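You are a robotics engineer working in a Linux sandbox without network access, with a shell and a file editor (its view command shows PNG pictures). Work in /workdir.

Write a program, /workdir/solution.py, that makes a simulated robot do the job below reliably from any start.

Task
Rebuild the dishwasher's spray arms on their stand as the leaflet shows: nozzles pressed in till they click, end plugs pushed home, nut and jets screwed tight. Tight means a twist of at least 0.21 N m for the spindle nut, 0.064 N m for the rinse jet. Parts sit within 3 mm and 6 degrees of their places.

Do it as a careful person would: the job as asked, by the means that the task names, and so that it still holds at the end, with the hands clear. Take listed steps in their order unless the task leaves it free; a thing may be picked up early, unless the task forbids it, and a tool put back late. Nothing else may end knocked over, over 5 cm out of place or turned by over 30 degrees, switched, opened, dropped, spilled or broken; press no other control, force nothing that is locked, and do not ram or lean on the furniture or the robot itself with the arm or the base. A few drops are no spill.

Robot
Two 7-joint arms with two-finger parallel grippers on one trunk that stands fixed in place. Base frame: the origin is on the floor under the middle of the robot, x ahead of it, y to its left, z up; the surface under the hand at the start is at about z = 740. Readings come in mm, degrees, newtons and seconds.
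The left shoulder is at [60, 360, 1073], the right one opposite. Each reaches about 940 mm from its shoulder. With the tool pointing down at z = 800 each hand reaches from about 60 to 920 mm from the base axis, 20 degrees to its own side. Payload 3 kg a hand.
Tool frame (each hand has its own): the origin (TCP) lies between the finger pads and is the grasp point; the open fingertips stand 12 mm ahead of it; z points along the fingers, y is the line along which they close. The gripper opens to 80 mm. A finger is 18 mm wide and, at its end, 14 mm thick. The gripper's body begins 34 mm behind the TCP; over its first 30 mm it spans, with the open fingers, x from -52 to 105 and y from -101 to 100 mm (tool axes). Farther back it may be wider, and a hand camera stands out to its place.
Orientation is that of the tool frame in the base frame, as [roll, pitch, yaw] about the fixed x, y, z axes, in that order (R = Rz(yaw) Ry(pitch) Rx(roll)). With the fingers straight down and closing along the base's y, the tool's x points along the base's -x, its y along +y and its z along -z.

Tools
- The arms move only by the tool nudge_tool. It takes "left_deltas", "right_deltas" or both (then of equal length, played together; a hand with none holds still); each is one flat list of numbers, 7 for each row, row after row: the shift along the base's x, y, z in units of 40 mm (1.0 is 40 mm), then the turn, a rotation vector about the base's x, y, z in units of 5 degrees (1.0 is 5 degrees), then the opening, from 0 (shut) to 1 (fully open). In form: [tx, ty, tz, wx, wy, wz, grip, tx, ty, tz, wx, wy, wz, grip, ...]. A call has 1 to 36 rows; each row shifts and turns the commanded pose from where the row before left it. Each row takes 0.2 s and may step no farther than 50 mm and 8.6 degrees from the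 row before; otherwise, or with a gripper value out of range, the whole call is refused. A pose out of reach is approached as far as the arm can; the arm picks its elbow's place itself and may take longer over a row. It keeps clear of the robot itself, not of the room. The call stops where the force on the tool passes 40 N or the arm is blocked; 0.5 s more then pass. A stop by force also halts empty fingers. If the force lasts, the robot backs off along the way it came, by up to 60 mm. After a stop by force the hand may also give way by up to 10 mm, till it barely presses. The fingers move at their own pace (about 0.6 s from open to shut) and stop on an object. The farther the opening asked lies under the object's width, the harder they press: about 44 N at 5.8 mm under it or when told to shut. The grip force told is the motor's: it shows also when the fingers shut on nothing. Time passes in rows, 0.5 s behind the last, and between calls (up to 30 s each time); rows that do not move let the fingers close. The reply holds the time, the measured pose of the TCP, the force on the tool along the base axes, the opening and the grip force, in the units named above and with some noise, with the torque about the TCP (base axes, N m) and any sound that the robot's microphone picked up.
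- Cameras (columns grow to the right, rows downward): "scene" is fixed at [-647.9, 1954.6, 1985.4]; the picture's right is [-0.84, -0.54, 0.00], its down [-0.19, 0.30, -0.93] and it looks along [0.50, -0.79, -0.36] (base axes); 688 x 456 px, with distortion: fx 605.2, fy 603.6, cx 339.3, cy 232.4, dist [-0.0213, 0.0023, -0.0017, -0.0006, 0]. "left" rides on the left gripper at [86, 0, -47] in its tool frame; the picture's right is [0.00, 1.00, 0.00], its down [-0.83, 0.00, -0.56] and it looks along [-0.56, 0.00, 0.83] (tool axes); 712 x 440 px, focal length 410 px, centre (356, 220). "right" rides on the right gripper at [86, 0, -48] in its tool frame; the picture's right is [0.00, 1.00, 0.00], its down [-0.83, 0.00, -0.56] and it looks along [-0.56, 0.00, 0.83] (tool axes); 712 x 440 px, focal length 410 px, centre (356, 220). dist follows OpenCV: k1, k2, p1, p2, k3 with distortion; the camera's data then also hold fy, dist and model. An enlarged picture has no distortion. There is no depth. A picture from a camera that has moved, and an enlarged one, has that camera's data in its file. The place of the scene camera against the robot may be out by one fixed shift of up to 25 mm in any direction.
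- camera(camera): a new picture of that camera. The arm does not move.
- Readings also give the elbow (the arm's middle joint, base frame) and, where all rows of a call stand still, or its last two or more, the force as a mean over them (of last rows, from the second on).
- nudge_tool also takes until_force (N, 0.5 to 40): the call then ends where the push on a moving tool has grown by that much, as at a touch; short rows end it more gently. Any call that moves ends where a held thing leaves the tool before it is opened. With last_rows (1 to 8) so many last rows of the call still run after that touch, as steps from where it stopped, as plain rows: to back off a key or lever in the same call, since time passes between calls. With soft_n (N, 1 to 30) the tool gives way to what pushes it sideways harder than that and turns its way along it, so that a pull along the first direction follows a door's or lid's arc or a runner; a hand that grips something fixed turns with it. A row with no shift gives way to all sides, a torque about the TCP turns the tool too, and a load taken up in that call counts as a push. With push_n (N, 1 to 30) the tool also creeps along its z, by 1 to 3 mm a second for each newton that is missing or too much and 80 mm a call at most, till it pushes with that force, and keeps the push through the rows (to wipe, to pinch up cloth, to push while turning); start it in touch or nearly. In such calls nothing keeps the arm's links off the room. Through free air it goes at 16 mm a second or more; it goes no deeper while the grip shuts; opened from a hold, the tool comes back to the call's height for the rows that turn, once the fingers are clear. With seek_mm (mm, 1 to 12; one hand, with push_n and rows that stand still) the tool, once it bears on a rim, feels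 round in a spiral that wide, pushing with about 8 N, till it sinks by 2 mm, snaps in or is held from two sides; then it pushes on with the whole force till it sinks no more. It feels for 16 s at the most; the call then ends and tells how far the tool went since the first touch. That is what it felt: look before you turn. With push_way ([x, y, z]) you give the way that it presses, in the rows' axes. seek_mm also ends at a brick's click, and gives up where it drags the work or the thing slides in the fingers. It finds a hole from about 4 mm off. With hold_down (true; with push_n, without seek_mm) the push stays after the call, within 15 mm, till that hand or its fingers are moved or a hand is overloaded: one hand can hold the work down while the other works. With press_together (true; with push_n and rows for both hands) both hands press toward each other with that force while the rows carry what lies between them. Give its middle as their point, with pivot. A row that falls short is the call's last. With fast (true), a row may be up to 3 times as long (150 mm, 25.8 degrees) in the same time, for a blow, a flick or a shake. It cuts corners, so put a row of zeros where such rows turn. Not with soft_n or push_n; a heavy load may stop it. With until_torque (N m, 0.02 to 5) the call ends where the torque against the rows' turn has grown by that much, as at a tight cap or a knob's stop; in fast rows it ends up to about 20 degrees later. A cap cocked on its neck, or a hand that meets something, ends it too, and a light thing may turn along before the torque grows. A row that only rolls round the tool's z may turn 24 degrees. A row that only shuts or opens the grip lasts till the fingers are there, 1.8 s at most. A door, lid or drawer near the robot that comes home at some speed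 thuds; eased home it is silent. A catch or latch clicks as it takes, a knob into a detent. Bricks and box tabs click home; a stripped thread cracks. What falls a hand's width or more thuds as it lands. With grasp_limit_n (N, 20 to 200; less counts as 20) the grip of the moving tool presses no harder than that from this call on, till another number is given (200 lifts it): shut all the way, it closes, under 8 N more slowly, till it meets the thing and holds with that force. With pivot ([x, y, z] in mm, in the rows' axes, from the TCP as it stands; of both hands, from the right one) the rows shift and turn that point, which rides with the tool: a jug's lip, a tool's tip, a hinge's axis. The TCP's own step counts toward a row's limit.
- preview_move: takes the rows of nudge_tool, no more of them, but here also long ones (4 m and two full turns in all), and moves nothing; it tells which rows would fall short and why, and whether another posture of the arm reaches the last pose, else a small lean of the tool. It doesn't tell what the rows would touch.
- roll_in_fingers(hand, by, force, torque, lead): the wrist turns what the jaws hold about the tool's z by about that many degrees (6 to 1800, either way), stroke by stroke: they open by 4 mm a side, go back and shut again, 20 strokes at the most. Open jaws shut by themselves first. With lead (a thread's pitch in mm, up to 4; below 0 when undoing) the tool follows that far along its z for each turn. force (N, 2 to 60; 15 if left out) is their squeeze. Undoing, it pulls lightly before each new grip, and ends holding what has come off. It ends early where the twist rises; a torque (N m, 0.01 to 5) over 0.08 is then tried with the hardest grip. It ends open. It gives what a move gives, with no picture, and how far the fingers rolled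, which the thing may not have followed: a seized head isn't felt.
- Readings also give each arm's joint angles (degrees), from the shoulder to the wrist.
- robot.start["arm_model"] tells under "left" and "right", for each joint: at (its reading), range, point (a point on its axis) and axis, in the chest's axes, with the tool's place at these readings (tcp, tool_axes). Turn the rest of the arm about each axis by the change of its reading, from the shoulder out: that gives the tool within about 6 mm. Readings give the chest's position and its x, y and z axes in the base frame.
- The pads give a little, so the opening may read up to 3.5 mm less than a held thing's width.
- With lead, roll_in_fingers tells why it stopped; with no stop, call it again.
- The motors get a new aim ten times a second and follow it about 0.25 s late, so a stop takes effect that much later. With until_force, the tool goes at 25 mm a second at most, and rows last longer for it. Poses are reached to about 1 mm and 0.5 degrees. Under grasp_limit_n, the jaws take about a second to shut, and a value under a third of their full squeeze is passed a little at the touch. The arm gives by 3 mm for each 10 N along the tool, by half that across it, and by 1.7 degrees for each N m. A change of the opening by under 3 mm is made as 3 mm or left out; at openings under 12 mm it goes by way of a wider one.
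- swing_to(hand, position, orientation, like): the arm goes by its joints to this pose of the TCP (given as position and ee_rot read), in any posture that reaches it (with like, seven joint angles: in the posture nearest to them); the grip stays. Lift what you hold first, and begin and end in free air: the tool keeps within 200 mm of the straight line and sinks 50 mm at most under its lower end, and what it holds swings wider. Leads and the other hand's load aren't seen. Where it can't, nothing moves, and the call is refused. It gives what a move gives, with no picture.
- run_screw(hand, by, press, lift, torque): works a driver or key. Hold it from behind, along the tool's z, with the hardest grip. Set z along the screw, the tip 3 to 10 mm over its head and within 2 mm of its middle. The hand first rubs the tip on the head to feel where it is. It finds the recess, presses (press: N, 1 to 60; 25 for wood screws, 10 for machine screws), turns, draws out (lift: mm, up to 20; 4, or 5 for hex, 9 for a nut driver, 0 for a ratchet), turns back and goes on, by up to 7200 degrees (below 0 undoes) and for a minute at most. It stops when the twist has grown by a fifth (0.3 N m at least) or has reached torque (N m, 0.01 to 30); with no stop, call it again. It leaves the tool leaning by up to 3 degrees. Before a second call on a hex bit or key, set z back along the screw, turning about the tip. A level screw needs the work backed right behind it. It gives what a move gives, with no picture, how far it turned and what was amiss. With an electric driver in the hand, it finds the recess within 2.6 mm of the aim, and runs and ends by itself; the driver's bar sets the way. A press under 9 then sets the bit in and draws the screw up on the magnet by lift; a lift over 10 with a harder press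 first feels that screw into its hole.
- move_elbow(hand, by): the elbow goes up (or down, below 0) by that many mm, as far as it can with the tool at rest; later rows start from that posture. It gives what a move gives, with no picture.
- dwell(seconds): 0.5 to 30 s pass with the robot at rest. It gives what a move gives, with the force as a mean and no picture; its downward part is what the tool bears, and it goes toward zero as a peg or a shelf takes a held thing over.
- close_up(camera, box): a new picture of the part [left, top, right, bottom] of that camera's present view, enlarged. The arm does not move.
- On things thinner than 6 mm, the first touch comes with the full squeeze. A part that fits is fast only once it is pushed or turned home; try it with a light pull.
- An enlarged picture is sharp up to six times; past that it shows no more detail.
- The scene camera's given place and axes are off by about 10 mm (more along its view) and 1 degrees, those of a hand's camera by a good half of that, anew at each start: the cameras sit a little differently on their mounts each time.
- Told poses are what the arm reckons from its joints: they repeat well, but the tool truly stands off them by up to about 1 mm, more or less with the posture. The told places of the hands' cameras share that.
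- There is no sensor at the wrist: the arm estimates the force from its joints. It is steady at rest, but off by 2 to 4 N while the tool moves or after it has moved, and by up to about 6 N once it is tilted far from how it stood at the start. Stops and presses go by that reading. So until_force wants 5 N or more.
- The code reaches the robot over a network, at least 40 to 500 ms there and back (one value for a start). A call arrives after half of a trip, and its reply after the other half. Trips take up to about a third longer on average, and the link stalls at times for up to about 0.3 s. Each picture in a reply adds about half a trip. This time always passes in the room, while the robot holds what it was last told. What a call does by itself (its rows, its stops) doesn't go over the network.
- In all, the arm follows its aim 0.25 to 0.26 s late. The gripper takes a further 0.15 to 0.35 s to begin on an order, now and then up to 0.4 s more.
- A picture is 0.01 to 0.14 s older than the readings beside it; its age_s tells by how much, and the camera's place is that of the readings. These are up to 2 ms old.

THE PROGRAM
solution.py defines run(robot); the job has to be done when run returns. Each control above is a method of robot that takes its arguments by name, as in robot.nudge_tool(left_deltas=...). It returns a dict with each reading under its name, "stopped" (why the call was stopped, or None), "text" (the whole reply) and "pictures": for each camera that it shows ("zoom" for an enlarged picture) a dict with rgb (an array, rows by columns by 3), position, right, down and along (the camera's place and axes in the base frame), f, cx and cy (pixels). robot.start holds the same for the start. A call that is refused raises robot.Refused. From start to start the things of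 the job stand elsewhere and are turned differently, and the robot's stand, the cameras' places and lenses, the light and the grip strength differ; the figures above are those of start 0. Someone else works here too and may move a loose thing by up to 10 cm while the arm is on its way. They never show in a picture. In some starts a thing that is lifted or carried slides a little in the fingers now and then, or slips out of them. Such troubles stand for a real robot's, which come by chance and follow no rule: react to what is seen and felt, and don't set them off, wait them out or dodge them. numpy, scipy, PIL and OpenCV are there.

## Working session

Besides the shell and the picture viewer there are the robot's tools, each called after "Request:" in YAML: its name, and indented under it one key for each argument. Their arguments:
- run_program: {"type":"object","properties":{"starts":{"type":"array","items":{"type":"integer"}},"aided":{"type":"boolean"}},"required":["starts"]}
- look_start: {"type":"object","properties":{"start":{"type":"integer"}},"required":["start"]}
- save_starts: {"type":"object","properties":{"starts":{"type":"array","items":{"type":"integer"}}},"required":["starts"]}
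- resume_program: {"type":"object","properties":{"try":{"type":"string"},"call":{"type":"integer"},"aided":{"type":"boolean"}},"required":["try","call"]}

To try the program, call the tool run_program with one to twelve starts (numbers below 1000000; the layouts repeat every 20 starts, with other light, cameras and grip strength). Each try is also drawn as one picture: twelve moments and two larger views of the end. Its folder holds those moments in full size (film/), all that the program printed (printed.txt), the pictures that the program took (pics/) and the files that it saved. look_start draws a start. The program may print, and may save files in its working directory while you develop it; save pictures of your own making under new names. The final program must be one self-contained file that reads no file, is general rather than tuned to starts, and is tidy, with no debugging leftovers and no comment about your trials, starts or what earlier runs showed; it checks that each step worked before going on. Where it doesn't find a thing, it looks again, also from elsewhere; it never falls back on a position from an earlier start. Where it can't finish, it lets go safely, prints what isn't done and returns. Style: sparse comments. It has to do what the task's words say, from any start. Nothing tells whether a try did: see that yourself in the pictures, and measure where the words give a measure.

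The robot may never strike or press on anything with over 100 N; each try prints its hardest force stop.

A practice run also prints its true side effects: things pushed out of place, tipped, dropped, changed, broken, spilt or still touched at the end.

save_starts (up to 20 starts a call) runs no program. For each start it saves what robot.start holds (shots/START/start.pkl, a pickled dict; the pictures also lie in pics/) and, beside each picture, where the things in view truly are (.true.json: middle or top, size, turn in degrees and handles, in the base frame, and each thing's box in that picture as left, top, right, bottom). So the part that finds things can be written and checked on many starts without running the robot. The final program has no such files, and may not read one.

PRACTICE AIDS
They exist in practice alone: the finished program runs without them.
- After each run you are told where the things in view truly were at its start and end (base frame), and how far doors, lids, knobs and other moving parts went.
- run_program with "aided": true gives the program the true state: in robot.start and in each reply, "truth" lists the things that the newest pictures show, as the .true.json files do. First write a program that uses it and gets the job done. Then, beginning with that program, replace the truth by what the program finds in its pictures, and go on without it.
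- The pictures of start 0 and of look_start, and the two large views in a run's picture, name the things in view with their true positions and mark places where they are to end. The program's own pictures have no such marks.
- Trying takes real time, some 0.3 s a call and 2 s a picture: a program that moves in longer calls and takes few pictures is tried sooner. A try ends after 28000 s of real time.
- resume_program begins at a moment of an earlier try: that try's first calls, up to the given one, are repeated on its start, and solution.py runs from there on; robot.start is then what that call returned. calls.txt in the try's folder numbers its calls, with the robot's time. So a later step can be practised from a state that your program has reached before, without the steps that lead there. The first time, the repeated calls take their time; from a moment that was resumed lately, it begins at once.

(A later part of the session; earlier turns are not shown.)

```bash
cd /workdir; cat src/c_fit.py src/d_arm.py
```

```text
# ---------------------------------------------------------------- pictures

def edge_field(tone):
    """Edge directions as doubled angles, so that both polarities count alike."""
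    smooth = cv2.GaussianBlur(tone, (0, 0), 0.7)
    gx, gy = (cv2.Sobel(smooth, cv2.CV_32F, *d, scale=1 / 8) for d in ((1, 0), (0, 1)))
    xx, yy, xy = (gx * gx).mean(2), (gy * gy).mean(2), (gx * gy).mean(2)
    return np.dstack([xx - yy, 2 * xy]) / (xx + yy + 0.015 ** 2)[..., None]


def hues(rgb):
    r, g, b = cv2.split(np.log(rgb.astype(np.float32) + 8))
    return np.dstack([r - g, b - g, (r + g + b) / 3])


def colour_cast(rgb):
    """How far a camera's colours are off, judged by the bench's wood."""
    off = hues(rgb[::4, ::4]).reshape(-1, 3) - WOOD
    wood = (np.abs(off) < vec(0.13, 0.15, 0.45)).all(1)
    return np.median(off[wood], 0) * vec(1, 1, 0) if wood.mean() > 0.1 else np.zeros(3)


class Sight:
    """A camera at a pose, with the things that may stand in its way."""

    def __init__(self, camera, blockers, f=410.0, centre=(356, 220), size=(712, 440)):
        self.camera, self.blockers, self.f = camera, list(blockers), f
        self.centre, self.size = vec(*centre) - 0.5, vec(*size)

    def project(self, points):
        q = (np.asarray(points) - self.camera.p) @ self.camera.R
        return self.centre + self.f * q[..., :2] / np.maximum(q[..., 2:], 1.0)

    def inside(self, uv, border=3):
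        return np.all((uv >= border) & (uv < self.size - border), -1)

    def scale(self, point):
        """Pixels for each mm at that point."""
        return self.f / max((point - self.camera.p) @ self.camera.R[:, 2], 1.0)

    def scale_of(self, shape, pose):
        cloud = pose(shape.cloud)
        inside = self.inside(self.project(cloud))
        return self.scale((cloud[inside] if inside.any() else cloud).mean(0))

    def shows(self, points, blockers=()):
        seen = self.inside(self.project(points))
        for shape, pose in self.blockers + list(blockers):
            back, sight = pose.inv(), points - self.camera.p
            to = pose(shape.middle) - self.camera.p
            share = np.clip(sight @ to / np.sum(sight ** 2, 1), 0, 1)
            near = seen & (np.linalg.norm(share[:, None] * sight - to, axis=1) < shape.radius)
            if near.any():
                seen[near] = ~shape.hides(back(self.camera.p), back(points[near]))
        return seen


class View(Sight):
    """A picture from a hand's camera."""

    def __init__(self, picture, tool, mount, blockers=(), cast=None):
        self.rgb, self.tool = np.asarray(picture['rgb'], np.uint8), tool
        super().__init__(tool @ mount, blockers, picture['f'], (picture['cx'], picture['cy']), self.rgb.shape[1::-1])
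        self.cast = colour_cast(self.rgb) if cast is None else cast
        self.tone = cv2.GaussianBlur(np.log(self.rgb.astype(np.float32) + 25), (0, 0), 0.9)
        self._slopes, self._likeness = None, {}

    def read(self, image, uv):
        uv = np.asarray(uv, np.float32)
        flat = uv.reshape(-1, 2)
        padded = np.zeros((-(-max(len(flat), 1) // 512) * 512, 2), np.float32)
        padded[:len(flat)] = flat
        got = cv2.remap(image, padded.reshape(-1, 512, 2), None, cv2.INTER_LINEAR, borderMode=cv2.BORDER_REPLICATE)
        return got.reshape(len(padded), -1)[:len(flat)].reshape(uv.shape[:-1] + image.shape[2:])

    def slopes(self, blur):
        if self._slopes is None:
            self._slopes = edge_field(self.tone)
        return cv2.GaussianBlur(self._slopes, (0, 0), blur) * np.float32(np.hypot(1, blur / 2))

    def likeness(self, colour):
        """How well each pixel has that colour, from 0 to 1."""
        if colour not in self._likeness:
            mean, spread = COLOURS[colour]
            off = (hues(cv2.GaussianBlur(self.rgb, (0, 0), 0.8)) - self.cast - mean) / spread
            self._likeness[colour] = (1 / (1 + (np.sum(off ** 2, 2) / 2) ** 2)).astype(np.float32)
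        return self._likeness[colour]

    def outline(self, shape, pose, blockers=(), spacing=6.0):
        """The shape's visible edge points and tangents, in its own frame."""
        return shape.edges(pose.inv()(self.camera.p), spacing / self.scale_of(shape, pose), lambda p: self.shows(pose(p), blockers))

    def normals(self, points, tangents):
        uv = self.project(points)
        along = unit(self.project(points + 0.1 * tangents) - uv)
        return uv, along[..., ::-1] * vec(-1, 1)

    def nearest_edges(self, uv, normal, reach):
        """For each point the offset along its normal to the likeliest edge, and that edge's strength."""
        span = int(np.ceil(2.2 * reach)) + 2
        steps = np.arange(-span, span + 1)
        line = uv[:, None] + steps[:, None] * normal[:, None]
        side = normal[:, None, ::-1] * vec(1, -1)
        profile = sum(self.read(self.tone, line + k * side) for k in (-2, 0, 2)) / 3
        slope = np.sqrt(np.mean((profile[:, 2:] - profile[:, :-2]) ** 2, 2)) / 2
        left, mid, right = slope[:, :-2], slope[:, 1:-1], slope[:, 2:]
        steps = steps[2:-2]
        strength = mid / (mid + 0.015) * ((mid >= left) & (mid > right) & (mid > 0.005))
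        best = np.argmax(strength * np.exp(-0.5 * (steps / reach) ** 2), 1)
        left, mid, right, strength = (a[np.arange(len(uv)), best] for a in (left, mid, right, strength))
        return steps[best] + 0.5 * (right - left) / np.maximum(2 * mid - left - right, 1e-6) * (strength > 0), strength


class Match:
    """Edge points of a shape, paired with the picture's edges."""

    def __init__(self, view, shape, pose, reach, blockers=()):
        self.view, self.reach = view, reach
        self.points, self.tangents = view.outline(shape, pose, blockers)
        uv, self.normal = view.normals(pose(self.points), self.tangents @ pose.R.T)
        self.offset, self.strength = view.nearest_edges(uv, self.normal, reach)
        self.uv = uv + self.offset[:, None] * self.normal
        self.weight = np.sqrt(self.strength)

    def misses(self, pose):
        return np.sum((self.view.project(pose(self.points)) - self.uv) * self.normal, 1)

    def agreement(self, tolerance):
        return self.strength * np.exp(-0.5 * (self.offset / tolerance) ** 2)


def slide(views, shape, pose, offsets, yaws=(0,), grain=1.0, blockers=()):
    """Scores the shape's edges at every shift and yaw; gives an array, yaws by shifts."""
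    score, count = np.zeros((len(yaws), len(offsets))), np.zeros((len(yaws), 1))
    for view in views:
        scale = view.scale_of(shape, pose)
        field = view.slopes(max(0.7, 0.6 * grain * scale))
        for k, yaw in enumerate(yaws):
            turned = Pose(pose.p, rz(yaw) @ pose.R)
            points, tangents = view.outline(shape, turned, blockers, max(5.0, 1.5 * grain * scale))
            points, tangents = (a[::1 + len(a) // 160] for a in (points, tangents))
            if len(points):
                _, n = view.normals(turned(points), tangents @ turned.R.T)
                doubled = np.c_[n[:, 0] ** 2 - n[:, 1] ** 2, 2 * n[:, 0] * n[:, 1]]
                uv = view.project(turned(points) + offsets[:, None])
                score[k] += np.sum(np.sum(view.read(field, uv) * doubled, 2) * view.inside(uv), 1)
                count[k] += len(points)
    return score / np.maximum(count, 8)


def grid(spans, step, axes=np.eye(3)):
    ticks = [np.arange(-round(s / step), round(s / step) + 1) * step for s in spans]
    return np.stack(np.meshgrid(*ticks), -1).reshape(-1, 3) @ axes.T


def fit(views, shape, pose, slack, reach=1.0, blockers=(), axes=np.eye(3)):
    """Draws a pose onto the pictures' edges. slack is its leeway in mm and degrees along axes.

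    Gives the pose and a quality from 0 to 1."""
    basis = np.kron(np.eye(2), axes) * np.asarray(slack, float)
    x = np.zeros(6)
    for share in (1.0, 0.7, 0.45, 0.3, 0.2, 0.15):
        now = pose.nudged(basis @ x)
        matches = [Match(v, shape, now, max(1.3, reach * share * v.scale_of(shape, now)), blockers) for v in views]
        if sum(len(m.points) for m in matches) < 8:
            return pose, 0.0
        weight = np.concatenate([m.weight / m.reach for m in matches])

        def misses(y):
            return np.concatenate([m.misses(pose.nudged(basis @ y)) for m in matches])

        reaches = np.concatenate([np.full(len(m.points), m.reach) for m in matches])
        for _ in range(3):
            r = misses(x)
            J = np.column_stack([(misses(x + 0.01 * e) - r) / 0.01 if s else 0 * r for e, s in zip(np.eye(6), slack)])
            w = (weight / (1 + (r / reaches) ** 2)) ** 2 / 4
            x = x - np.linalg.solve(J.T @ (J * w[:, None]) + np.eye(6), J.T @ (w * r) + x)
    pose = pose.nudged(basis @ x)
    return pose, quality(views, shape, pose, blockers)


def quality(views, shape, pose, blockers=()):
    """The share of the shape's edges that the pictures show. Pictures from several places get more leeway."""
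    leeway = 0.25 if all(norm(v.tool.p - views[0].tool.p) < 5 for v in views) else 1.5
    matches = [Match(v, shape, pose, max(1.0, leeway * v.scale_of(shape, pose)), blockers) for v in views]
    scores = np.concatenate([m.agreement(m.reach) for m in matches])
    across = np.concatenate([np.abs(m.tangents[:, 0]) < 0.9 for m in matches])
    share = scores.sum() / max(len(scores), 20)
    # A long thing's long edges alone don't tell whether it has moved along them.
    return float(min(share, 0.15 + scores[across].mean()) if shape.radius > 50 and across.sum() > 8 else share)


def home_in(views, shape, pose, spans, grain, yaw_span=0.0, blockers=(), axes=np.eye(3), down_to=0.8):
    """Searches the shifts (and yaws) round a pose, from coarse to fine."""
    spans = np.asarray(spans, float)
    while True:
        step = np.degrees(grain / shape.radius)
        yaws = np.arange(-round(yaw_span / step), round(yaw_span / step) + 1) * step
        offsets = grid(spans, grain, axes)
        score = slide(views, shape, pose, offsets, yaws, grain, blockers)
        k, j = np.unravel_index(score.argmax(), score.shape)
        pose = Pose(pose.p + offsets[j], rz(yaws[k]) @ pose.R)
        if grain <= down_to:
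            return pose
        spans, yaw_span, grain = np.minimum(spans, 1.5 * grain), min(yaw_span, step), grain / 2


def tint(views, kind, pose, blockers=()):
    """How well the placed thing shows its colour, from 0 to 1."""
    points, values = pose(kind.core), []
    for view in views:
        values += list(view.read(view.likeness(kind.colour), view.project(points[view.shows(points, blockers)])))
    return float(np.sum(values) / max(len(values), 8))


def standing_out(tone, radius):
    """How far each pixel differs from the ground round it, from 0 to 1."""
    ground = cv2.medianBlur(((tone[1::3, 1::3] - 3.2) * 100).astype(np.uint8), 2 * radius + 1)
    off = np.mean((tone - cv2.resize(ground.astype(np.float32) / 100 + 3.205, tone.shape[1::-1])) ** 2, 2)
    return off / (off + 0.07 ** 2)


class Overhead:
    """Pictures laid on a level plane, where a thing's outline from above can be searched for everywhere."""

    def __init__(self, views, kind, z, step, region, blockers):
        self.step = step
        xs, ys = (np.arange(low, high, step) for low, high in zip(*region))
        self.points = points = np.dstack([*np.meshgrid(xs, ys), np.full((len(ys), len(xs)), z)])
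        total, weights = 0.0, 1e-3
        for view in views:
            uv, coarse = view.project(points), points[1::3, 1::3]
            seen = view.shows(coarse.reshape(-1, 3), blockers).reshape(coarse.shape[:2]).astype(np.float32)
            seen = cv2.resize(cv2.erode(seen, np.ones((3, 3))), (len(xs), len(ys)))
            weight = (seen * unit(view.camera.p - points)[..., 2] ** 10).astype(np.float32)[..., None]
            tone = view.read(cv2.GaussianBlur(view.tone, (0, 0), 0.3 * step), uv)
            edges, colour = edge_field(tone), view.read(view.likeness(kind.colour), uv)
            edges -= 0.8 * cv2.GaussianBlur(edges, (0, 0), 3)
            if kind.shape.radius < 50:
                colour *= standing_out(tone, int(17 / step))
            elif kind.grips:
                colour *= 0.25 * standing_out(tone, int(40 / step))
            total, weights = total + weight * np.dstack([edges, colour]), weights + weight
        self.fields = total / weights

    def score(self, shape, R):
        half = int((shape.radius + norm(shape.middle)) / self.step) + 5
        size, pose = 2 * half + 1, Pose(R=R)
        points, tangents = shape.edges(R.T @ EZ * 1e4, self.step)
        points, (tx, ty, _) = pose(points), (tangents @ R.T).T
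        cells = tuple(np.round(points[:, 1::-1] / self.step).astype(int).T + half)
        stamps = np.zeros((3, size, size), np.float32)
        np.add.at(stamps[0], cells, (ty * ty - tx * tx) / len(points))
        np.add.at(stamps[1], cells, -2 * tx * ty / len(points))
        for hull in shape.hulls:
            cv2.fillConvexPoly(stamps[2], cv2.convexHull(np.round(pose(hull)[:, :2] / self.step + half).astype(np.int32)), 1)
        around = cv2.dilate(stamps[2], np.ones((9, 9))) - cv2.dilate(stamps[2], np.ones((3, 3)))
        stamps[2] = 0.6 * stamps[2] / stamps[2].sum() - 0.4 * around / around.sum()
        return sum(cv2.filter2D(field, -1, cv2.GaussianBlur(stamp, (0, 0), 0.6), borderType=cv2.BORDER_CONSTANT)
                   for field, stamp in zip(cv2.split(self.fields), stamps))


def guesses(views, kind, rest, floor, region, count, blockers=(), free=None):
    """The likeliest places of a thing that rests that way on that height; free tells where it may lie."""
    shape = LEAFLET_FOOT if kind.shape is LEAFLET else kind.shape
    step = float(np.clip(shape.radius / 50, 1.5, 3.5))
    widest = max((rest(h) for h in shape.hulls), key=lambda h: np.ptp(h[:, :2], axis=0).prod())
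    top = widest[:, 2].max() - (0 if abs(rest.R[2, 2]) > 0.99 else 0.35 * np.ptp(widest[:, 2]))
    if free:
        xy = np.moveaxis(np.mgrid[tuple(slice(low, high, 10) for low, high in zip(*region))], 0, -1)
        xy = xy[free(xy, floor)]
        if not len(xy):
            return []
        region = xy.min(0) - 15, xy.max(0) + 15
    plane = Overhead(views, kind, floor + top, step, region, blockers)
    if free:
        plane.fields[~free(plane.points, floor)] = 0
    period = 360 / kind.order if abs(rest.R[2, 2]) > 0.99 else 360
    yaws = np.linspace(0, period, int(np.ceil(np.radians(period) * shape.radius / (3 * step))), endpoint=False)
    if shape is LEAFLET_FOOT:
        yaws = yaws[np.abs(wrap(yaws)) < 50]
    best, best_yaw = np.full(plane.points.shape[:2], -9.0), np.zeros(plane.points.shape[:2])
    for yaw in yaws:
        score = plane.score(shape, rz(yaw) @ rest.R)
        best_yaw[score > best] = yaw
        best = np.maximum(best, score)
    found = []
    while len(found) < count and best.max() > 0.1:
        j, i = np.unravel_index(best.argmax(), best.shape)
        found.append(Pose((*plane.points[j, i, :2], floor), rz(best_yaw[j, i])) @ rest)
        cv2.circle(best, (int(i), int(j)), int(min(0.7 * shape.radius, 0.5 * np.ptp(shape.cloud, axis=0)[:2].min()) / step), -9, -1)
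    return found


def find_mount(views, poses):
    """Where the camera sits on the hand, from the stand's pose in each view and from the open fingers.

    Gives the mount, the stand's pose and by how many mm the views disagree."""
    stand = Pose((*poses[0].p[:2], TABLE), rz(poses[0].yaw))
    matches, fingers, x = [Match(v, STAND, p, 1.5) for v, p in zip(views, poses)], [], np.zeros(15)
    leeway = vec(30, 30, 30, 3, 3, 3, 99, 99, 0.5, 0.2, 0.2, 99, 0.6, 0.6, 0.6)

    def misses(y):
        for view in views:
            view.camera = view.tool @ MOUNT.nudged(y[:6])
        return np.concatenate([0.3 * m.weight * m.misses(stand.nudged(y[6:12])) for m in matches] + [y / leeway] +
                              [0.2 * m.weight * m.misses(m.view.tool @ Pose(y[12:])) for m in fingers])

    for reach in (7, 3, 1.5, None):
        x = least_squares(misses, x, loss='soft_l1', f_scale=0.2).x
        misses(x)
        if reach:
            fingers = [Match(v, v.blockers[0][0], v.tool @ Pose(x[12:]), reach) for v in views]
    stand = stand.nudged(x[6:12])
    scatter = max(np.sqrt(np.average(m.misses(stand) ** 2, weights=m.weight + 1e-6)) / m.view.scale(stand.p) for m in matches)
    return MOUNT.nudged(x[:6]), stand, scatter
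# ---------------------------------------------------------------- the arms

class Trouble(Exception):
    """A step didn't go as planned."""


def stance(yaw, pitch=0.0):
    """Tool axes: fingers down, the camera behind; a positive pitch raises the camera."""
    return rz(yaw) @ ry(pitch) @ DOWN


def lean_and_yaw(R):
    lean = swing(-EZ, R[:, 2])
    return turn_of(lean), heading((lean.T @ R @ DOWN)[:, 0])


def straight(a, b, step, step_angle=7.5):
    gap = a.gap(b)
    n = max(1, int(np.ceil(max(norm(gap[:3]) / step, norm(gap[3:]) / step_angle))))
    return [a.toward(b, (k + 1) / n) for k in range(n)]


class Arm:
    def __init__(self, robot, side):
        self.robot, self.side, self.sign = robot, side, 1 if side == 'left' else -1
        model, chest = robot.start['arm_model'][side], vec(*robot.start['chest position'])
        self.rest, self.limits = vec(*model['at']), np.array(model['range'], float)
        self.pivots, self.axes = np.array(model['point']) + chest, unit(model['axis'])
        self.opening, self.mount, self.cast = 80.0, MOUNT, None
        self.load, self.came_from, self.clicked = None, None, False
        self.home = Pose((330, self.sign * 700, 1100), stance(self.sign * 30))
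        self.note(robot.start)
        self.rest_pose = self.aim = self.pose

    def note(self, reply):
        self.clicked |= bool(re.search(r'heard:.*(snap|click)', reply.get('text', '')))
        angles = reply[self.side + '_ee_rot']
        self.pose = Pose(reply[self.side + '_position'], Rotation.from_euler('xyz', angles, degrees=True).as_matrix())
        self.width = reply[self.side + '_width']
        self.force = vec(*reply[self.side + '_wrist_force'])
        self.joints = vec(*reply[self.side + '_joint angles'])
        return reply

    @property
    def parked(self):
        return norm(self.pose.p - self.home.p) < 10

    def bearing(self, p):
        return heading(p - self.pivots[0])

    def solve(self, poses):
        """Joint angles for the poses, and the room that is left to the limits (degrees; below 0: out of reach)."""
        goal_p, goal_R = np.array([t.p for t in poses]), np.array([t.R for t in poses])
        q = np.tile(self.rest, (len(poses), 1))
        swivel = np.array([self.bearing(p) for p in goal_p]) - self.bearing(self.rest_pose.p)
        yaws = np.array([lean_and_yaw(R)[1] for R in goal_R]) - lean_and_yaw(self.rest_pose.R)[1]
        q[:, 0] += swivel * np.sign(self.axes[0, 2])
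        q[:, 6] += (yaws - swivel) * np.sign(self.axes[6, 2])
        middle = self.limits[6].mean()
        for _ in range(30):
            R, p, axes, pivots = np.tile(np.eye(3), (len(q), 1, 1)), np.zeros((len(q), 3)), [], []
            for axis, pivot, dq in zip(self.axes, self.pivots, (q - self.rest).T):
                axes.append(R @ axis)
                pivots.append(R @ pivot + p)
                R = R @ turn(np.outer(dq, axis))
                p = pivots[-1] - R @ pivot
            p, R = R @ self.rest_pose.p + p, R @ self.rest_pose.R
            miss = np.c_[(goal_p - p) / 300, np.radians(turn_of(goal_R @ R.transpose(0, 2, 1)))]
            J = np.stack([np.c_[np.cross(a, p - c) / 300, a] for a, c in zip(axes, pivots)], 2)
            dq = np.degrees(np.einsum('nij,ni->nj', J, np.linalg.solve(
                J @ J.transpose(0, 2, 1) + 0.002 * np.eye(6), miss[..., None])[..., 0]))
            q += dq / np.maximum(1, np.abs(dq).max(1, keepdims=True) / 15)
        q[:, 6] = middle + wrap(q[:, 6] - middle)
        room = np.minimum(q - self.limits[:, 0], self.limits[:, 1] - q).min(1)
        # Keep away from a stretched elbow, from a wrist that would flip, and from the other hand's resting place.
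        room = np.min([room, q[:, 3] - 33, 84 - np.abs(q[:, 4]), q[:, 5] * np.cos(np.radians(q[:, 4])) + 1], 0)
        apart = np.linalg.norm(goal_p[:, :2] - self.home.p[:2] * (1, -1), axis=1) > 340
        return q, np.where(apart & (np.linalg.norm(miss, axis=1) < 0.004), room, -99)

    def glide(self, a, b, step=40.0):
        """Poses from a to b. The tool passes through upright, and turns the way round that the last joint allows."""
        (lean_a, yaw_a), (lean_b, yaw_b) = lean_and_yaw(a.R), lean_and_yaw(b.R)
        q = self.solve([a, b])[0]
        last = self.joints[6] if norm(a.gap(self.pose)[3:]) < 5 and norm(a.p[:2] - self.pose.p[:2]) < 60 else q[0, 6]
        needed = (q[1, 6] - last) * np.sign(self.axes[6, 2]) + self.bearing(b.p) - self.bearing(a.p)
        spin = needed + wrap(yaw_b - yaw_a - needed)
        middle = (lean_a + lean_b) / 2 * (norm(lean_a - lean_b) < 25)
        tilt = 2 * max(norm(lean_a - middle), norm(lean_b - middle))
        n = 2 * int(np.ceil(max(norm(b.p - a.p) / step, (abs(spin) + 0.6 * tilt) / 7.5, np.hypot(spin, tilt) / 7, 1) / 2))
        return [Pose(a.p + t * (b.p - a.p), turn(middle + abs(2 * t - 1) * ((lean_a, lean_b)[int(t > 0.5)] - middle)) @ stance(yaw_a + t * spin))
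                for t in (np.arange(n) + 1) / n]

    def rows(self, poses):
        gaps = [a.gap(b) for a, b in zip([self.aim] + poses, poses)]
        return [float(x) for g in gaps for x in (*g[:3] / 40, *g[3:] / 5, self.opening / 80)]

    def can(self, poses):
        reply = self.robot.preview_move(**{self.side + '_deltas': self.rows(poses)})
        return self.side + ' hand would fall short' not in reply

    def play(self, poses, **options):
        """Runs through the poses, one for each row. Gives the reason if it was stopped."""
        for k in range(0, len(poses), 36):
            part = poses[k:k + 36]
            stopped = self.note(self.robot.nudge_tool(**{self.side + '_deltas': self.rows(part)}, **options))['stopped']
            self.aim = self.pose if stopped else part[-1]
            if stopped:
                return stopped

    def fly(self, poses, settle=2):
        """A move through free air; the aim is kept in step with where the tool gets to."""
        stopped = self.play(poses + poses[-1:] * settle)
        gap = self.aim.gap(self.pose)
        astray = max(norm(gap[:3]) / 2, norm(gap[3:]))
        self.aim = self.aim.toward(self.pose, 1.0 if astray > 1 else 0.4)
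        if stopped or astray > 5:
            raise Trouble(f'the {self.side} arm did not get through ({stopped or "out of reach"})')

    def move(self, goal, step=30.0, within=None):
        self.fly(straight(self.aim, goal, step))
        for _ in range(3):
            gap = self.pose.gap(goal)
            if within is None or max(norm(gap[:3]), norm(gap[3:])) < within:
                break
            self.fly([self.aim.nudged(gap)])

    def press(self, shift, force, step):
        """Moves straight by that shift, or till a touch. Gives whether it touched."""
        return bool(self.play(straight(self.aim, self.aim.shifted(shift), step), until_force=force))

    def feel(self, way):
        """Feels round for the hole that the held part has missed."""
        self.play([self.aim] * 4, push_n=9, push_way=[float(x) for x in way], seek_mm=3)
        self.aim = self.pose

    def ease(self):
        """Stops pushing."""
        self.play([self.pose] * 2)

    def back_off(self, shift):
        self.play(straight(self.aim, self.pose.shifted(shift), 8))
        self.aim = self.pose

    def twist(self, by, torque, lead):
        """Turns the part between the fingers on its thread. Gives the twist that was reached, if one ended it."""
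        text = self.note(self.robot.roll_in_fingers(hand=self.side, by=by, force=15, torque=torque, lead=lead))['text']
        self.aim, self.opening = self.pose, self.width
        slipped = re.search(r'at about ([\d.]+) N m', text)
        return torque if 'rose to the torque' in text else float(slipped[1]) if slipped else 0.0

    def unwind(self):
        """Brings a high arm back to its usual posture if it has drifted into another."""
        goal = Pose((480, self.sign * 380, 1050), stance(0))
        usual = self.solve([self.pose, goal])[0]
        if np.abs(self.joints - usual[0]).max() > 50 or self.joints[5] < 2:
            self.note(self.robot.swing_to(hand=self.side, position=goal.p.tolist(), orientation=[180, 0, 180], like=usual[1].tolist()))
            self.aim = self.pose

    def set_jaws(self, opening, **options):
        self.opening = float(np.clip(opening, 0, 80))
        self.play([self.aim] * 2, **options)

    def check_hold(self):
        if self.width < 6:
            raise Trouble(f'the {self.load[0].name} slipped out')

    def outline(self, load=None):
        """Points on the hand and on what it holds, in the tool's frame."""
        load = load or self.load
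        return np.vstack([HAND[::3], finger_points(max(self.width, self.opening))] + ([load[1](load[0].shape.cloud)] if load else []))

    def blockers(self, tool):
        return [(finger_shape(self.width), tool)] + ([(self.load[0].shape, tool @ self.load[1])] if self.load else [])

    def would_see(self, tool, points):
        """Whether the points would be in the picture, past the fingers and the load, with the tool in that pose."""
        return Sight(tool @ self.mount, self.blockers(tool)).shows(points).all()

    def look(self, points=None):
        """A picture from the hand's camera; with points, an enlarged one of them."""
        camera, box = self.pose @ self.mount, None
        if points is not None:
            q = camera.inv()(points)
            uv = np.clip(vec(356, 220) + 410 * q[:, :2] / np.maximum(q[:, 2:], 10), 0, (712, 440))
            half = vec(356, 220) * np.clip(np.max((np.ptp(uv, axis=0) + 12) / (712, 440)), 1 / 6, 1)
            middle = np.clip((uv.min(0) + uv.max(0)) / 2, half, (712, 440) - half)
            box = [int(x) for x in (*middle - half, *middle + half)] if half[0] < 320 else None
        if box:
            picture = self.robot.close_up(camera=self.side, box=box)['pictures']['zoom']
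        else:
            picture = self.robot.camera(camera=self.side)['pictures'][self.side]
        axes = Rotation.from_matrix(np.column_stack([picture[k] for k in ('right', 'down', 'along')])).as_matrix()
        tool = Pose(self.pose.p, axes @ MOUNT.R.T)
        return View(picture, tool, self.mount, self.blockers(tool), self.cast)
```

```bash
cd /workdir; cat src/e_site.py src/f_plan.py
```

```text
# ---------------------------------------------------------------- what stands where

BENCH = (vec(180, -760), vec(1140, 760))
FLOORS = (TABLE + BOARD_TOP, TABLE, TABLE + PLATE_TOP)
SURE = 0.42
STOCK = dict(stand=1, board=2, leaflet=1, blue=4, red=2, plug=2, ring=1, jet=2, wash=1, rinse=1, coupling=1, bush=1, nut=1)


class Thing:
    """One thing on the bench. Once it is fitted, its pose is kept relative to its host."""

    def __init__(self, kind):
        self.kind, self.shape, self.name = kind, kind.shape, kind.name
        self.host = self.local = None
        self.lost, self.held, self.snags = True, False, 0

    @property
    def pose(self):
        return self.host.pose @ self.local if self.host else self.local

    @property
    def middle(self):
        return self.pose(self.shape.middle)

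    @property
    def present(self):
        return not (self.lost or self.held) and (not self.host or self.host.present)

    def place(self, pose):
        self.local, self.lost = self.host.pose.inv() @ pose if self.host else pose, False

    def attach(self, host):
        pose, self.host = self.pose, host
        self.place(pose)

    def lose(self):
        self.attach(None)
        self.lost, self.held = True, False

    def rides_on(self, other):
        return self.host is not None and (self.host is other or self.host.rides_on(other))


class Terrain:
    """A height map in millimetre cells. What clears it can also be lowered and lifted straight."""

    def __init__(self, bodies):
        self.size = (BENCH[1] - BENCH[0]).astype(int)
        self.maps = {0: np.full(self.size, TABLE, np.float32)}
        for shape, pose in bodies:
            cloud = pose(shape.cloud)
            (i0, j0), (i1, j1) = self.cells(cloud.min(0) - 2), self.cells(cloud.max(0) + 2)
            xy = np.mgrid[i0:i1 + 1, j0:j1 + 1].reshape(2, -1).T + BENCH[0]
            patch = self.maps[0][i0:i1 + 1, j0:j1 + 1]
            patch[:] = np.maximum(patch, shape.heights(pose, xy).reshape(patch.shape))

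    def cells(self, points):
        return np.clip((points[..., :2] - BENCH[0] + 0.5).astype(int), 0, self.size - 1)

    def height(self, points, margin=0):
        if margin not in self.maps:
            disc = cv2.getStructuringElement(cv2.MORPH_ELLIPSE if margin < 12 else cv2.MORPH_RECT, (2 * margin + 1,) * 2)
            self.maps[margin] = cv2.dilate(self.maps[0], disc)
        cells = self.cells(points)
        return self.maps[margin][cells[..., 0], cells[..., 1]]

    def headroom(self, points, margin):
        """For each set of points, the least height over whatever stands within the margin."""
        return (points[..., 2] - self.height(points, margin)).min(-1)

    def level_with(self, points, floor):
        return np.abs(self.height(points, 2) - floor) < 1.5


class Site:
    def __init__(self):
        self.things = [Thing(KINDS[name]) for name, count in STOCK.items() for _ in range(count)]

    def all(self, kind):
        return [t for t in self.things if t.kind is kind]

    def bodies(self, but=None):
        return [(t.shape, t.pose) for t in self.things if t is not but and t.present]

    def terrain(self, but=None):
        return Terrain(self.bodies(but))

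    def settle(self, views, thing, pose, spread=4.0):
        """Sharpens a guess of a resting thing. Gives its pose and how well the pictures bear it out."""
        kind, shape, level = thing.kind, thing.shape, abs(pose.R[2, 2]) > 0.99
        blockers = [(t.shape, pose @ thing.pose.inv() @ t.pose if t.rides_on(thing) else t.pose)
                    for t in self.things if t is not thing and (t.present or t.rides_on(thing))]
        views = [v for v in views if v.shows(pose(shape.cloud[::5]), blockers).mean() > (0.02 if thing.host else 0.15)]
        if not views:
            return pose, None
        spun = not level or kind.order < 24
        grain = float(np.clip(spread / 3, 1.0, shape.radius / 8))
        spin = spun * min(30, np.degrees(spread / shape.radius) + 4 * (shape is RINSE_ARM))

        def match(yaw):
            guess = pose.spun(yaw, shape.middle)
            guess = home_in(views, shape, guess, (spread, spread, 0), grain, spin, blockers)
            seen, merit = fit(views, shape, guess, (2, 2, 0.2, 0, 0, spun * (2 if thing.host else 5)), 1.5, blockers)
            return seen, merit * min(1.0, tint(views, kind, seen, blockers) / 0.5)

        found = [match(0)]
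        if found[0][1] < 0.6 and not (level or thing.host) and spread > shape.radius / 2:
            found += map(match, range(45, 360, 45))
        return max(found, key=lambda f: f[1])

    def find(self, views, kind, usual=True, region=BENCH, least=SURE):
        """Looks for the lost things of a kind: where they are kept, or in any way that they can lie."""
        lost = [t for t in self.all(kind) if t.lost and not t.held]
        if not lost:
            return
        terrain, found = self.terrain(), []
        tall = [(shape, pose) for shape, pose in self.bodies() if shape is not BOARD]
        ways = list(itertools.product(kind.rests, FLOORS))
        if not kind.grips:
            ways = [(kind.rests[0], TABLE)]
        elif usual:
            ways = [(kind.rests[0], FLOORS[0])] + [(kind.rests[1], TABLE)] * (kind.shape is NOZZLE)
        for rest, floor in ways:
            if kind.stem and rest is kind.rests[0] and floor != FLOORS[0]:
                continue
            for guess in guesses(views, kind, rest, floor, region, len(lost) + 3, tall, terrain.level_with):
                pose, merit = self.settle(views, lost[0], guess, 4 if kind.grips else 12)
                if merit and merit > (0.6 if kind.shape is LEAFLET else least):
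                    found.append((merit, pose))
        for merit, pose in sorted(found, key=lambda f: -f[0]):
            middle = pose(kind.shape.middle)
            if lost and all(norm((t.middle - middle)[:2]) > kind.shape.radius for t in self.all(kind) if t.present):
                log('found', kind.name, ps(pose), round(merit, 2))
                thing = min(lost, key=lambda t: norm(t.middle - middle) if t.pose else np.inf)
                lost.remove(thing)
                if kind.shape is STAND and thing.pose and pose.R[:, 0] @ thing.pose.R[:, 0] < 0:
                    pose = pose @ Pose(R=rz(180))
                thing.place(pose)
# ---------------------------------------------------------------- choosing grasps

PAD = 3.25
GAP, TIGHT = 3.0, 1.5
PITCH_STEP, YAW_STEP, STEEPEST = 7.5, 15, 52.5


def on_axis(p, R):
    """Whether a grasp lets the wrist turn the part about its own axis."""
    return (np.abs(p[..., :2]).max(-1) < 0.5) & (R[..., 2, 2] < -0.999)


class Grasps:
    """Tool poses in a part's frame, with their widths and a cost for how poorly they hold."""

    def __init__(self, kind):
        p, R, width, cost = [], [], [], []
        for grip in kind.grips:
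            u, v = (a.ravel() for a in np.meshgrid(*[np.linspace(-h, h, 13 if h else 1) for h in grip.half]))
            for tilt, flip in itertools.product(np.arange(0, 360, PITCH_STEP), (0, 180)):
                axes = ry(tilt) @ rz(flip)
                for side, back in itertools.product((0, -2.5, 2.5, -5, 5), np.arange(0, 10.6, 1.3)):
                    patch = (np.c_[u, 0 * u, v] @ axes)[:, ::2] + (side, back)
                    patch = patch[(np.abs(patch).max(1) < 8.2) & (np.abs(patch).sum(1) < 14)]
                    extent = norm(np.ptp(patch, axis=0)) if len(patch) else 0
                    if extent >= min(5.0, 1.6 * max(grip.half)):
                        tool = grip.frame @ Pose(axes @ vec(-side, 0, -back - PAD), axes)
                        p.append(tool.p), R.append(tool.R), width.append(grip.width)
                        cost.append(0.2 * max(0, 13 - extent) + 0.05 * norm(patch.mean(0)) + 0.03 * abs(side)
                                    + 0.02 * norm(grip.frame.p - kind.shape.middle) + grip.cost)
        self.p, self.R, self.width, self.cost = map(np.array, (p, R, width, cost))
        self.turns = np.array(kind.turns)
        if kind.shape in THREADS:
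            self.cost += 5 * ~on_axis(self.p, self.R)

    def from_above(self, pose):
        """For each turn of the part and each grasp, whether the jaws close level and point down."""
        up = pose.R[2] @ self.turns
        return (np.abs(up @ self.R[:, :, 1].T) < 0.125) & (up @ self.R[:, :, 2].T < -np.cos(np.radians(STEEPEST + 1)))


class Plan:
    """Which arm takes a thing how, and where the thing goes with that grasp."""

    def __init__(self, cost, arm=None, grasp=None, width=None, start=None, goal=None):
        self.cost, self.arm, self.grasp, self.width = cost, arm, grasp, width
        self.start, self.goal, self.gap = start, goal, GAP
        self.seat = self.lands = None


def yaw_and_pitch(R):
    yaw = np.arctan2(-R[..., 0, 1], R[..., 1, 1])
    return np.degrees(yaw), np.degrees(np.arctan2(-R[..., 0, 2] * np.cos(yaw) - R[..., 1, 2] * np.sin(yaw), -R[..., 2, 2]))


def placed(points, p, R):
    return np.einsum('nij,kj->nki', R.astype(np.float32), points.astype(np.float32), optimize=True) + p[:, None].astype(np.float32)


class Planner:
    def __init__(self, arms, site):
        self.arms, self.site, self.tables, self.sets, self.failures = arms, site, {}, {}, []

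    def grasps(self, kind):
        if kind not in self.sets:
            self.sets[kind] = Grasps(kind)
        return self.sets[kind]

    def strain(self, arm, point, R):
        """A cost for each of the tool axes R at a point: how near the arm comes to its limits, and how it has fared there."""
        key = arm.side, *np.round(point / 12)
        pitches = np.arange(-STEEPEST, STEEPEST + 1, PITCH_STEP)
        if key not in self.tables:
            stances = [stance(y, p) for y in range(0, 360, YAW_STEP) for p in pitches]
            room = arm.solve([Pose(point - 8 * S[:, 2] + 6 * EZ, S) for S in stances])[1].reshape(-1, len(pitches))
            self.tables[key] = np.where(room < 4, np.inf, 0.08 * np.maximum(0, 22 - room) + 0.002 * np.maximum(0, 60 - room))
        yaw, pitch = yaw_and_pitch(R)
        cost = self.tables[key][np.round(yaw / YAW_STEP).astype(int) % (360 // YAW_STEP),
                                np.clip(np.round((pitch + STEEPEST) / PITCH_STEP).astype(int), 0, len(pitches) - 1)]
        for which, where, (bad_yaw, bad_pitch), penalty in self.failures:
            if which is arm and norm(where - point) < 15:
                off = np.maximum(np.abs(wrap(yaw - bad_yaw)) / YAW_STEP, np.abs(pitch - bad_pitch) / PITCH_STEP)
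                cost = cost + np.where(off < 0.6, penalty, 0) + 1.5 * (off < 1.6)
        return cost

    def shun(self, arm, point, R, cost):
        """Notes a stance that didn't work, so that another is tried next."""
        self.failures.append((arm, point, yaw_and_pitch(R), cost))

    @staticmethod
    def crowding(terrain, p, R, width, gaps):
        """A cost for how near the hand comes to things, infinite where it would touch."""
        cost = np.zeros(len(p))
        tests = [(None, gap, int(gap != TIGHT), 1.0, np.inf) for gap in gaps] + [(HAND[::9], 0, 3, 2.0, np.inf), (HAND, 0, 3, 2.0, np.inf)]
        tests += [(None, gaps[-1], 2, 2.0, 0.5), (HAND, 0, 6, 5.0, 1.0), (HAND[::2], 0, 11, 9.0, 0.5)]
        for points, gap, margin, above, penalty in tests:
            for w in np.unique(width):
                cloud, todo = finger_points(w + 2 * gap) if points is None else points, (width == w) & (cost < np.inf)
                for k in np.array_split(np.flatnonzero(todo), 1 + todo.sum() * len(cloud) // 1000000):
                    cost[k[terrain.headroom(placed(cloud, p[k], R[k]), margin) < above]] += penalty
        return cost

    def options(self, kind, poses, terrain, gaps, allowed=True, staying=False):
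        """For each arm and grasp, the least cost of holding a thing in all the poses, and in which of its turns."""
        g = self.grasps(kind)
        turns, upright = g.turns, g.from_above(poses[0])
        s, k = np.nonzero(upright & allowed)
        R, point = poses[0].R @ turns[s] @ g.R[k], poses[0](kind.shape.middle)
        reach = {}
        for arm in self.arms:
            strain = np.max([self.strain(arm, pose(kind.shape.middle), R) for pose in poses], 0)
            away = np.abs(wrap(yaw_and_pitch(R)[0] - yaw_and_pitch(arm.pose.R)[0]))
            reach[arm] = strain + (0.004 if staying else 0.001) * away + 0.001 * max(0, -arm.sign * point[1])
        cost = np.where(np.min(list(reach.values()), 0) < np.inf, (yaw_and_pitch(R)[1] / 35) ** 2, np.inf)
        for pose in poses:
            ok = cost < np.inf
            p = pose(np.einsum('nij,nj->ni', turns[s[ok]], g.p[k[ok]]))
            cost[ok] += self.crowding(terrain, p, R[ok], g.width[k[ok]], gaps)
        best = {}
        for arm in self.arms:
            table = np.full(upright.shape, np.inf)
            table[s, k] = cost + reach[arm]
            best[arm] = table.min(0), table.argmin(0)
        return best

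    def pair(self, thing, picks, places, goal):
        g, plans = self.grasps(thing.kind), []
        for arm in self.arms:
            cost = g.cost + picks[arm][0] + places[arm][0]
            k = cost.argmin()
            start, end = (Pose(R=thing.kind.turns[o[arm][1][k]]) for o in (picks, places))
            plans.append(Plan(cost[k], arm, Pose(g.p[k], g.R[k]), g.width[k], thing.pose @ start, goal @ end))
        return min(plans, key=lambda plan: plan.cost)

    def poke(self, arm, point):
        """The best upright pose with the shut fingertips just over a point."""
        R = np.array([stance(yaw) for yaw in range(0, 360, YAW_STEP)])
        p = np.tile(point + 14.5 * EZ, (len(R), 1))
        away = np.abs(wrap(yaw_and_pitch(R)[0] - yaw_and_pitch(arm.pose.R)[0]))
        crowding = self.crowding(self.site.terrain(), p, R, np.zeros(len(R)), [0])
        k = np.argmin(self.strain(arm, point, R) + 0.004 * away + np.minimum(crowding, 20))
        return Pose(p[k], R[k])

    def spots(self, terrain, thing, count):
        """Free level places, the roomiest first. The bench is only known to go as far as the large things on it."""
        corner = vec(300, -520)
        xy = np.moveaxis(np.mgrid[corner[0]:780:5, corner[1]:520:5], 0, -1)
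        large = np.vstack([pose(shape.cloud)[:, :2] for shape, pose in self.site.bodies() if shape in (BOARD, STAND)])
        bench = np.zeros(xy.shape[:2], np.uint8)
        cv2.fillConvexPoly(bench, cv2.convexHull(np.round((large - corner)[:, ::-1] / 5).astype(np.int32)), 1)
        height, score = terrain.height(xy, 3), np.zeros(xy.shape[:2])
        for floor in FLOORS[:2]:
            level = cv2.distanceTransform(bench & terrain.level_with(xy, floor), cv2.DIST_L2, 3) * 5
            free = cv2.distanceTransform((height < floor + 1.5).astype(np.uint8), cv2.DIST_L2, 3) * 5
            score += (level > thing.shape.radius + 14) * (200 + np.minimum(free, 110) + np.minimum(level, 45))
        score -= 0.1 * np.linalg.norm(xy - thing.middle[:2], axis=-1) + 0.1 * np.abs(xy[..., 1])
        found = []
        while len(found) < count and score.max() > 0:
            i, j = np.unravel_index(score.argmax(), score.shape)
            found.append(vec(*xy[i, j], height[i, j]))
            cv2.circle(score, (int(j), int(i)), 22, 0, -1)
        return found

    def plan(self, thing, seats):
        """The best way to bring a thing to one of the seats, or else to lay it down so that there is one."""
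        kind, full, clear = thing.kind, self.site.terrain(), self.site.terrain(but=thing)
        for gap in (GAP, TIGHT):
            picks = self.options(kind, [thing.pose], full, [gap], staying=True)
            takes = np.min([cost for cost, _ in picks.values()], 0) < np.inf
            plans = []
            for seat, lenient in itertools.product(seats, (False, True) if kind.shape is NOZZLE else (True,)):
                plan = self.pair(thing, picks, self.options(kind, seat.stations(lenient), clear, [0, GAP], takes), seat.pose)
                plan.seat, plan.cost = seat, plan.cost + 1.5 * (lenient and kind.shape is NOZZLE)
                plans.append(plan)
            best = min(plans, key=lambda plan: plan.cost)
            if best.cost > 12 and takes.any() and not thing.host:
                best = min(best, self.relay(thing, seats, picks, clear), key=lambda plan: plan.cost)
            if best.cost < np.inf:
                roomy = full.headroom((best.start @ best.grasp)(finger_points(best.width + 14)), 2) > 1
                best.gap = 7.0 if roomy else gap
                return best
        raise Trouble(f'found no way to take the {thing.name}')

    def relay(self, thing, seats, picks, clear):
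        kind, plans = thing.kind, []
        ends = [self.options(kind, seat.stations(), clear, [0, GAP]) for seat in seats[:2]]
        ends = {arm: (np.min([e[arm][0] for e in ends], 0), ends[0][arm][1]) for arm in self.arms}
        fits = np.min([cost for cost, _ in ends.values()], 0) < np.inf
        g, spots = self.grasps(kind), self.spots(clear, thing, 4)
        for laid, rest in kind.lays:
            costs = g.cost + np.min([cost for cost, _ in picks.values()], 0) + np.where(g.from_above(laid).any(0), 0, np.inf)
            takes = costs <= min(np.sort(costs)[120], 99)
            period = 360 / kind.order if abs(rest.R[2, 2]) > 0.99 else 360
            tipped = abs(rest.R[2, 2] - thing.pose.R[2, 2]) > 0.3
            for spot, yaw in itertools.product(spots, np.arange(0, period, 30)) if takes.any() else ():
                there = Pose(spot, rz(yaw))
                first = self.pair(thing, picks, self.options(kind, [there @ laid], clear, [GAP], takes), there @ laid)
                if first.cost < np.inf:
                    then = self.pair(thing, self.options(kind, [there @ rest], clear, [GAP], fits), ends, Pose())
                    first.cost += 2 + min(then.cost, 60 if tipped else np.inf)
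                    first.lands = there @ rest
                    plans.append(first)
        return min(plans, key=lambda plan: plan.cost, default=Plan(np.inf))


class Seat:
    """Where a part belongs on its host, and how far before that it meets its hole or shaft."""

    def __init__(self, kind, host, at, lead, R=None):
        self.kind, self.host, self.at, self.lead = KINDS[kind], host, Pose(at, R), lead
        self.on_spindle = norm(self.at.p[:2]) < 1
        self.part, self.done = None, False

    @property
    def pose(self):
        pose = self.host.pose @ self.at
        if self.on_spindle:
            pose.p[:2] = (self.host.host or self.host).pose.p[:2]
        return pose

    @property
    def way(self):
        return self.pose.R[:, 2] if self.kind.shape is PLUG else -EZ

    @property
    def mouth(self):
        """The hole, or the spindle's top."""
        if self.on_spindle:
            return self.pose.p + self.lead * EZ
        return self.pose.p + self.way * 14 * (self.kind.shape is PLUG)

    @property
    def lean(self):
        return angle(self.part.pose.R[:, 2], self.pose.R[:, 2])

    def short(self, pose):
        """How far a part in that pose still has to go."""
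        return float((self.pose.p - pose.p) @ self.way)

    def stations(self, lenient=True):
        """The poses in which the hand has to have room. A nozzle can be let go short of its seat, and pressed after."""
        befores = {PLUG: (0, self.lead + 6), NOZZLE: (3 * lenient,)}.get(self.kind.shape, (0,))
        return [self.pose.shifted(-self.way * before) for before in befores]
```

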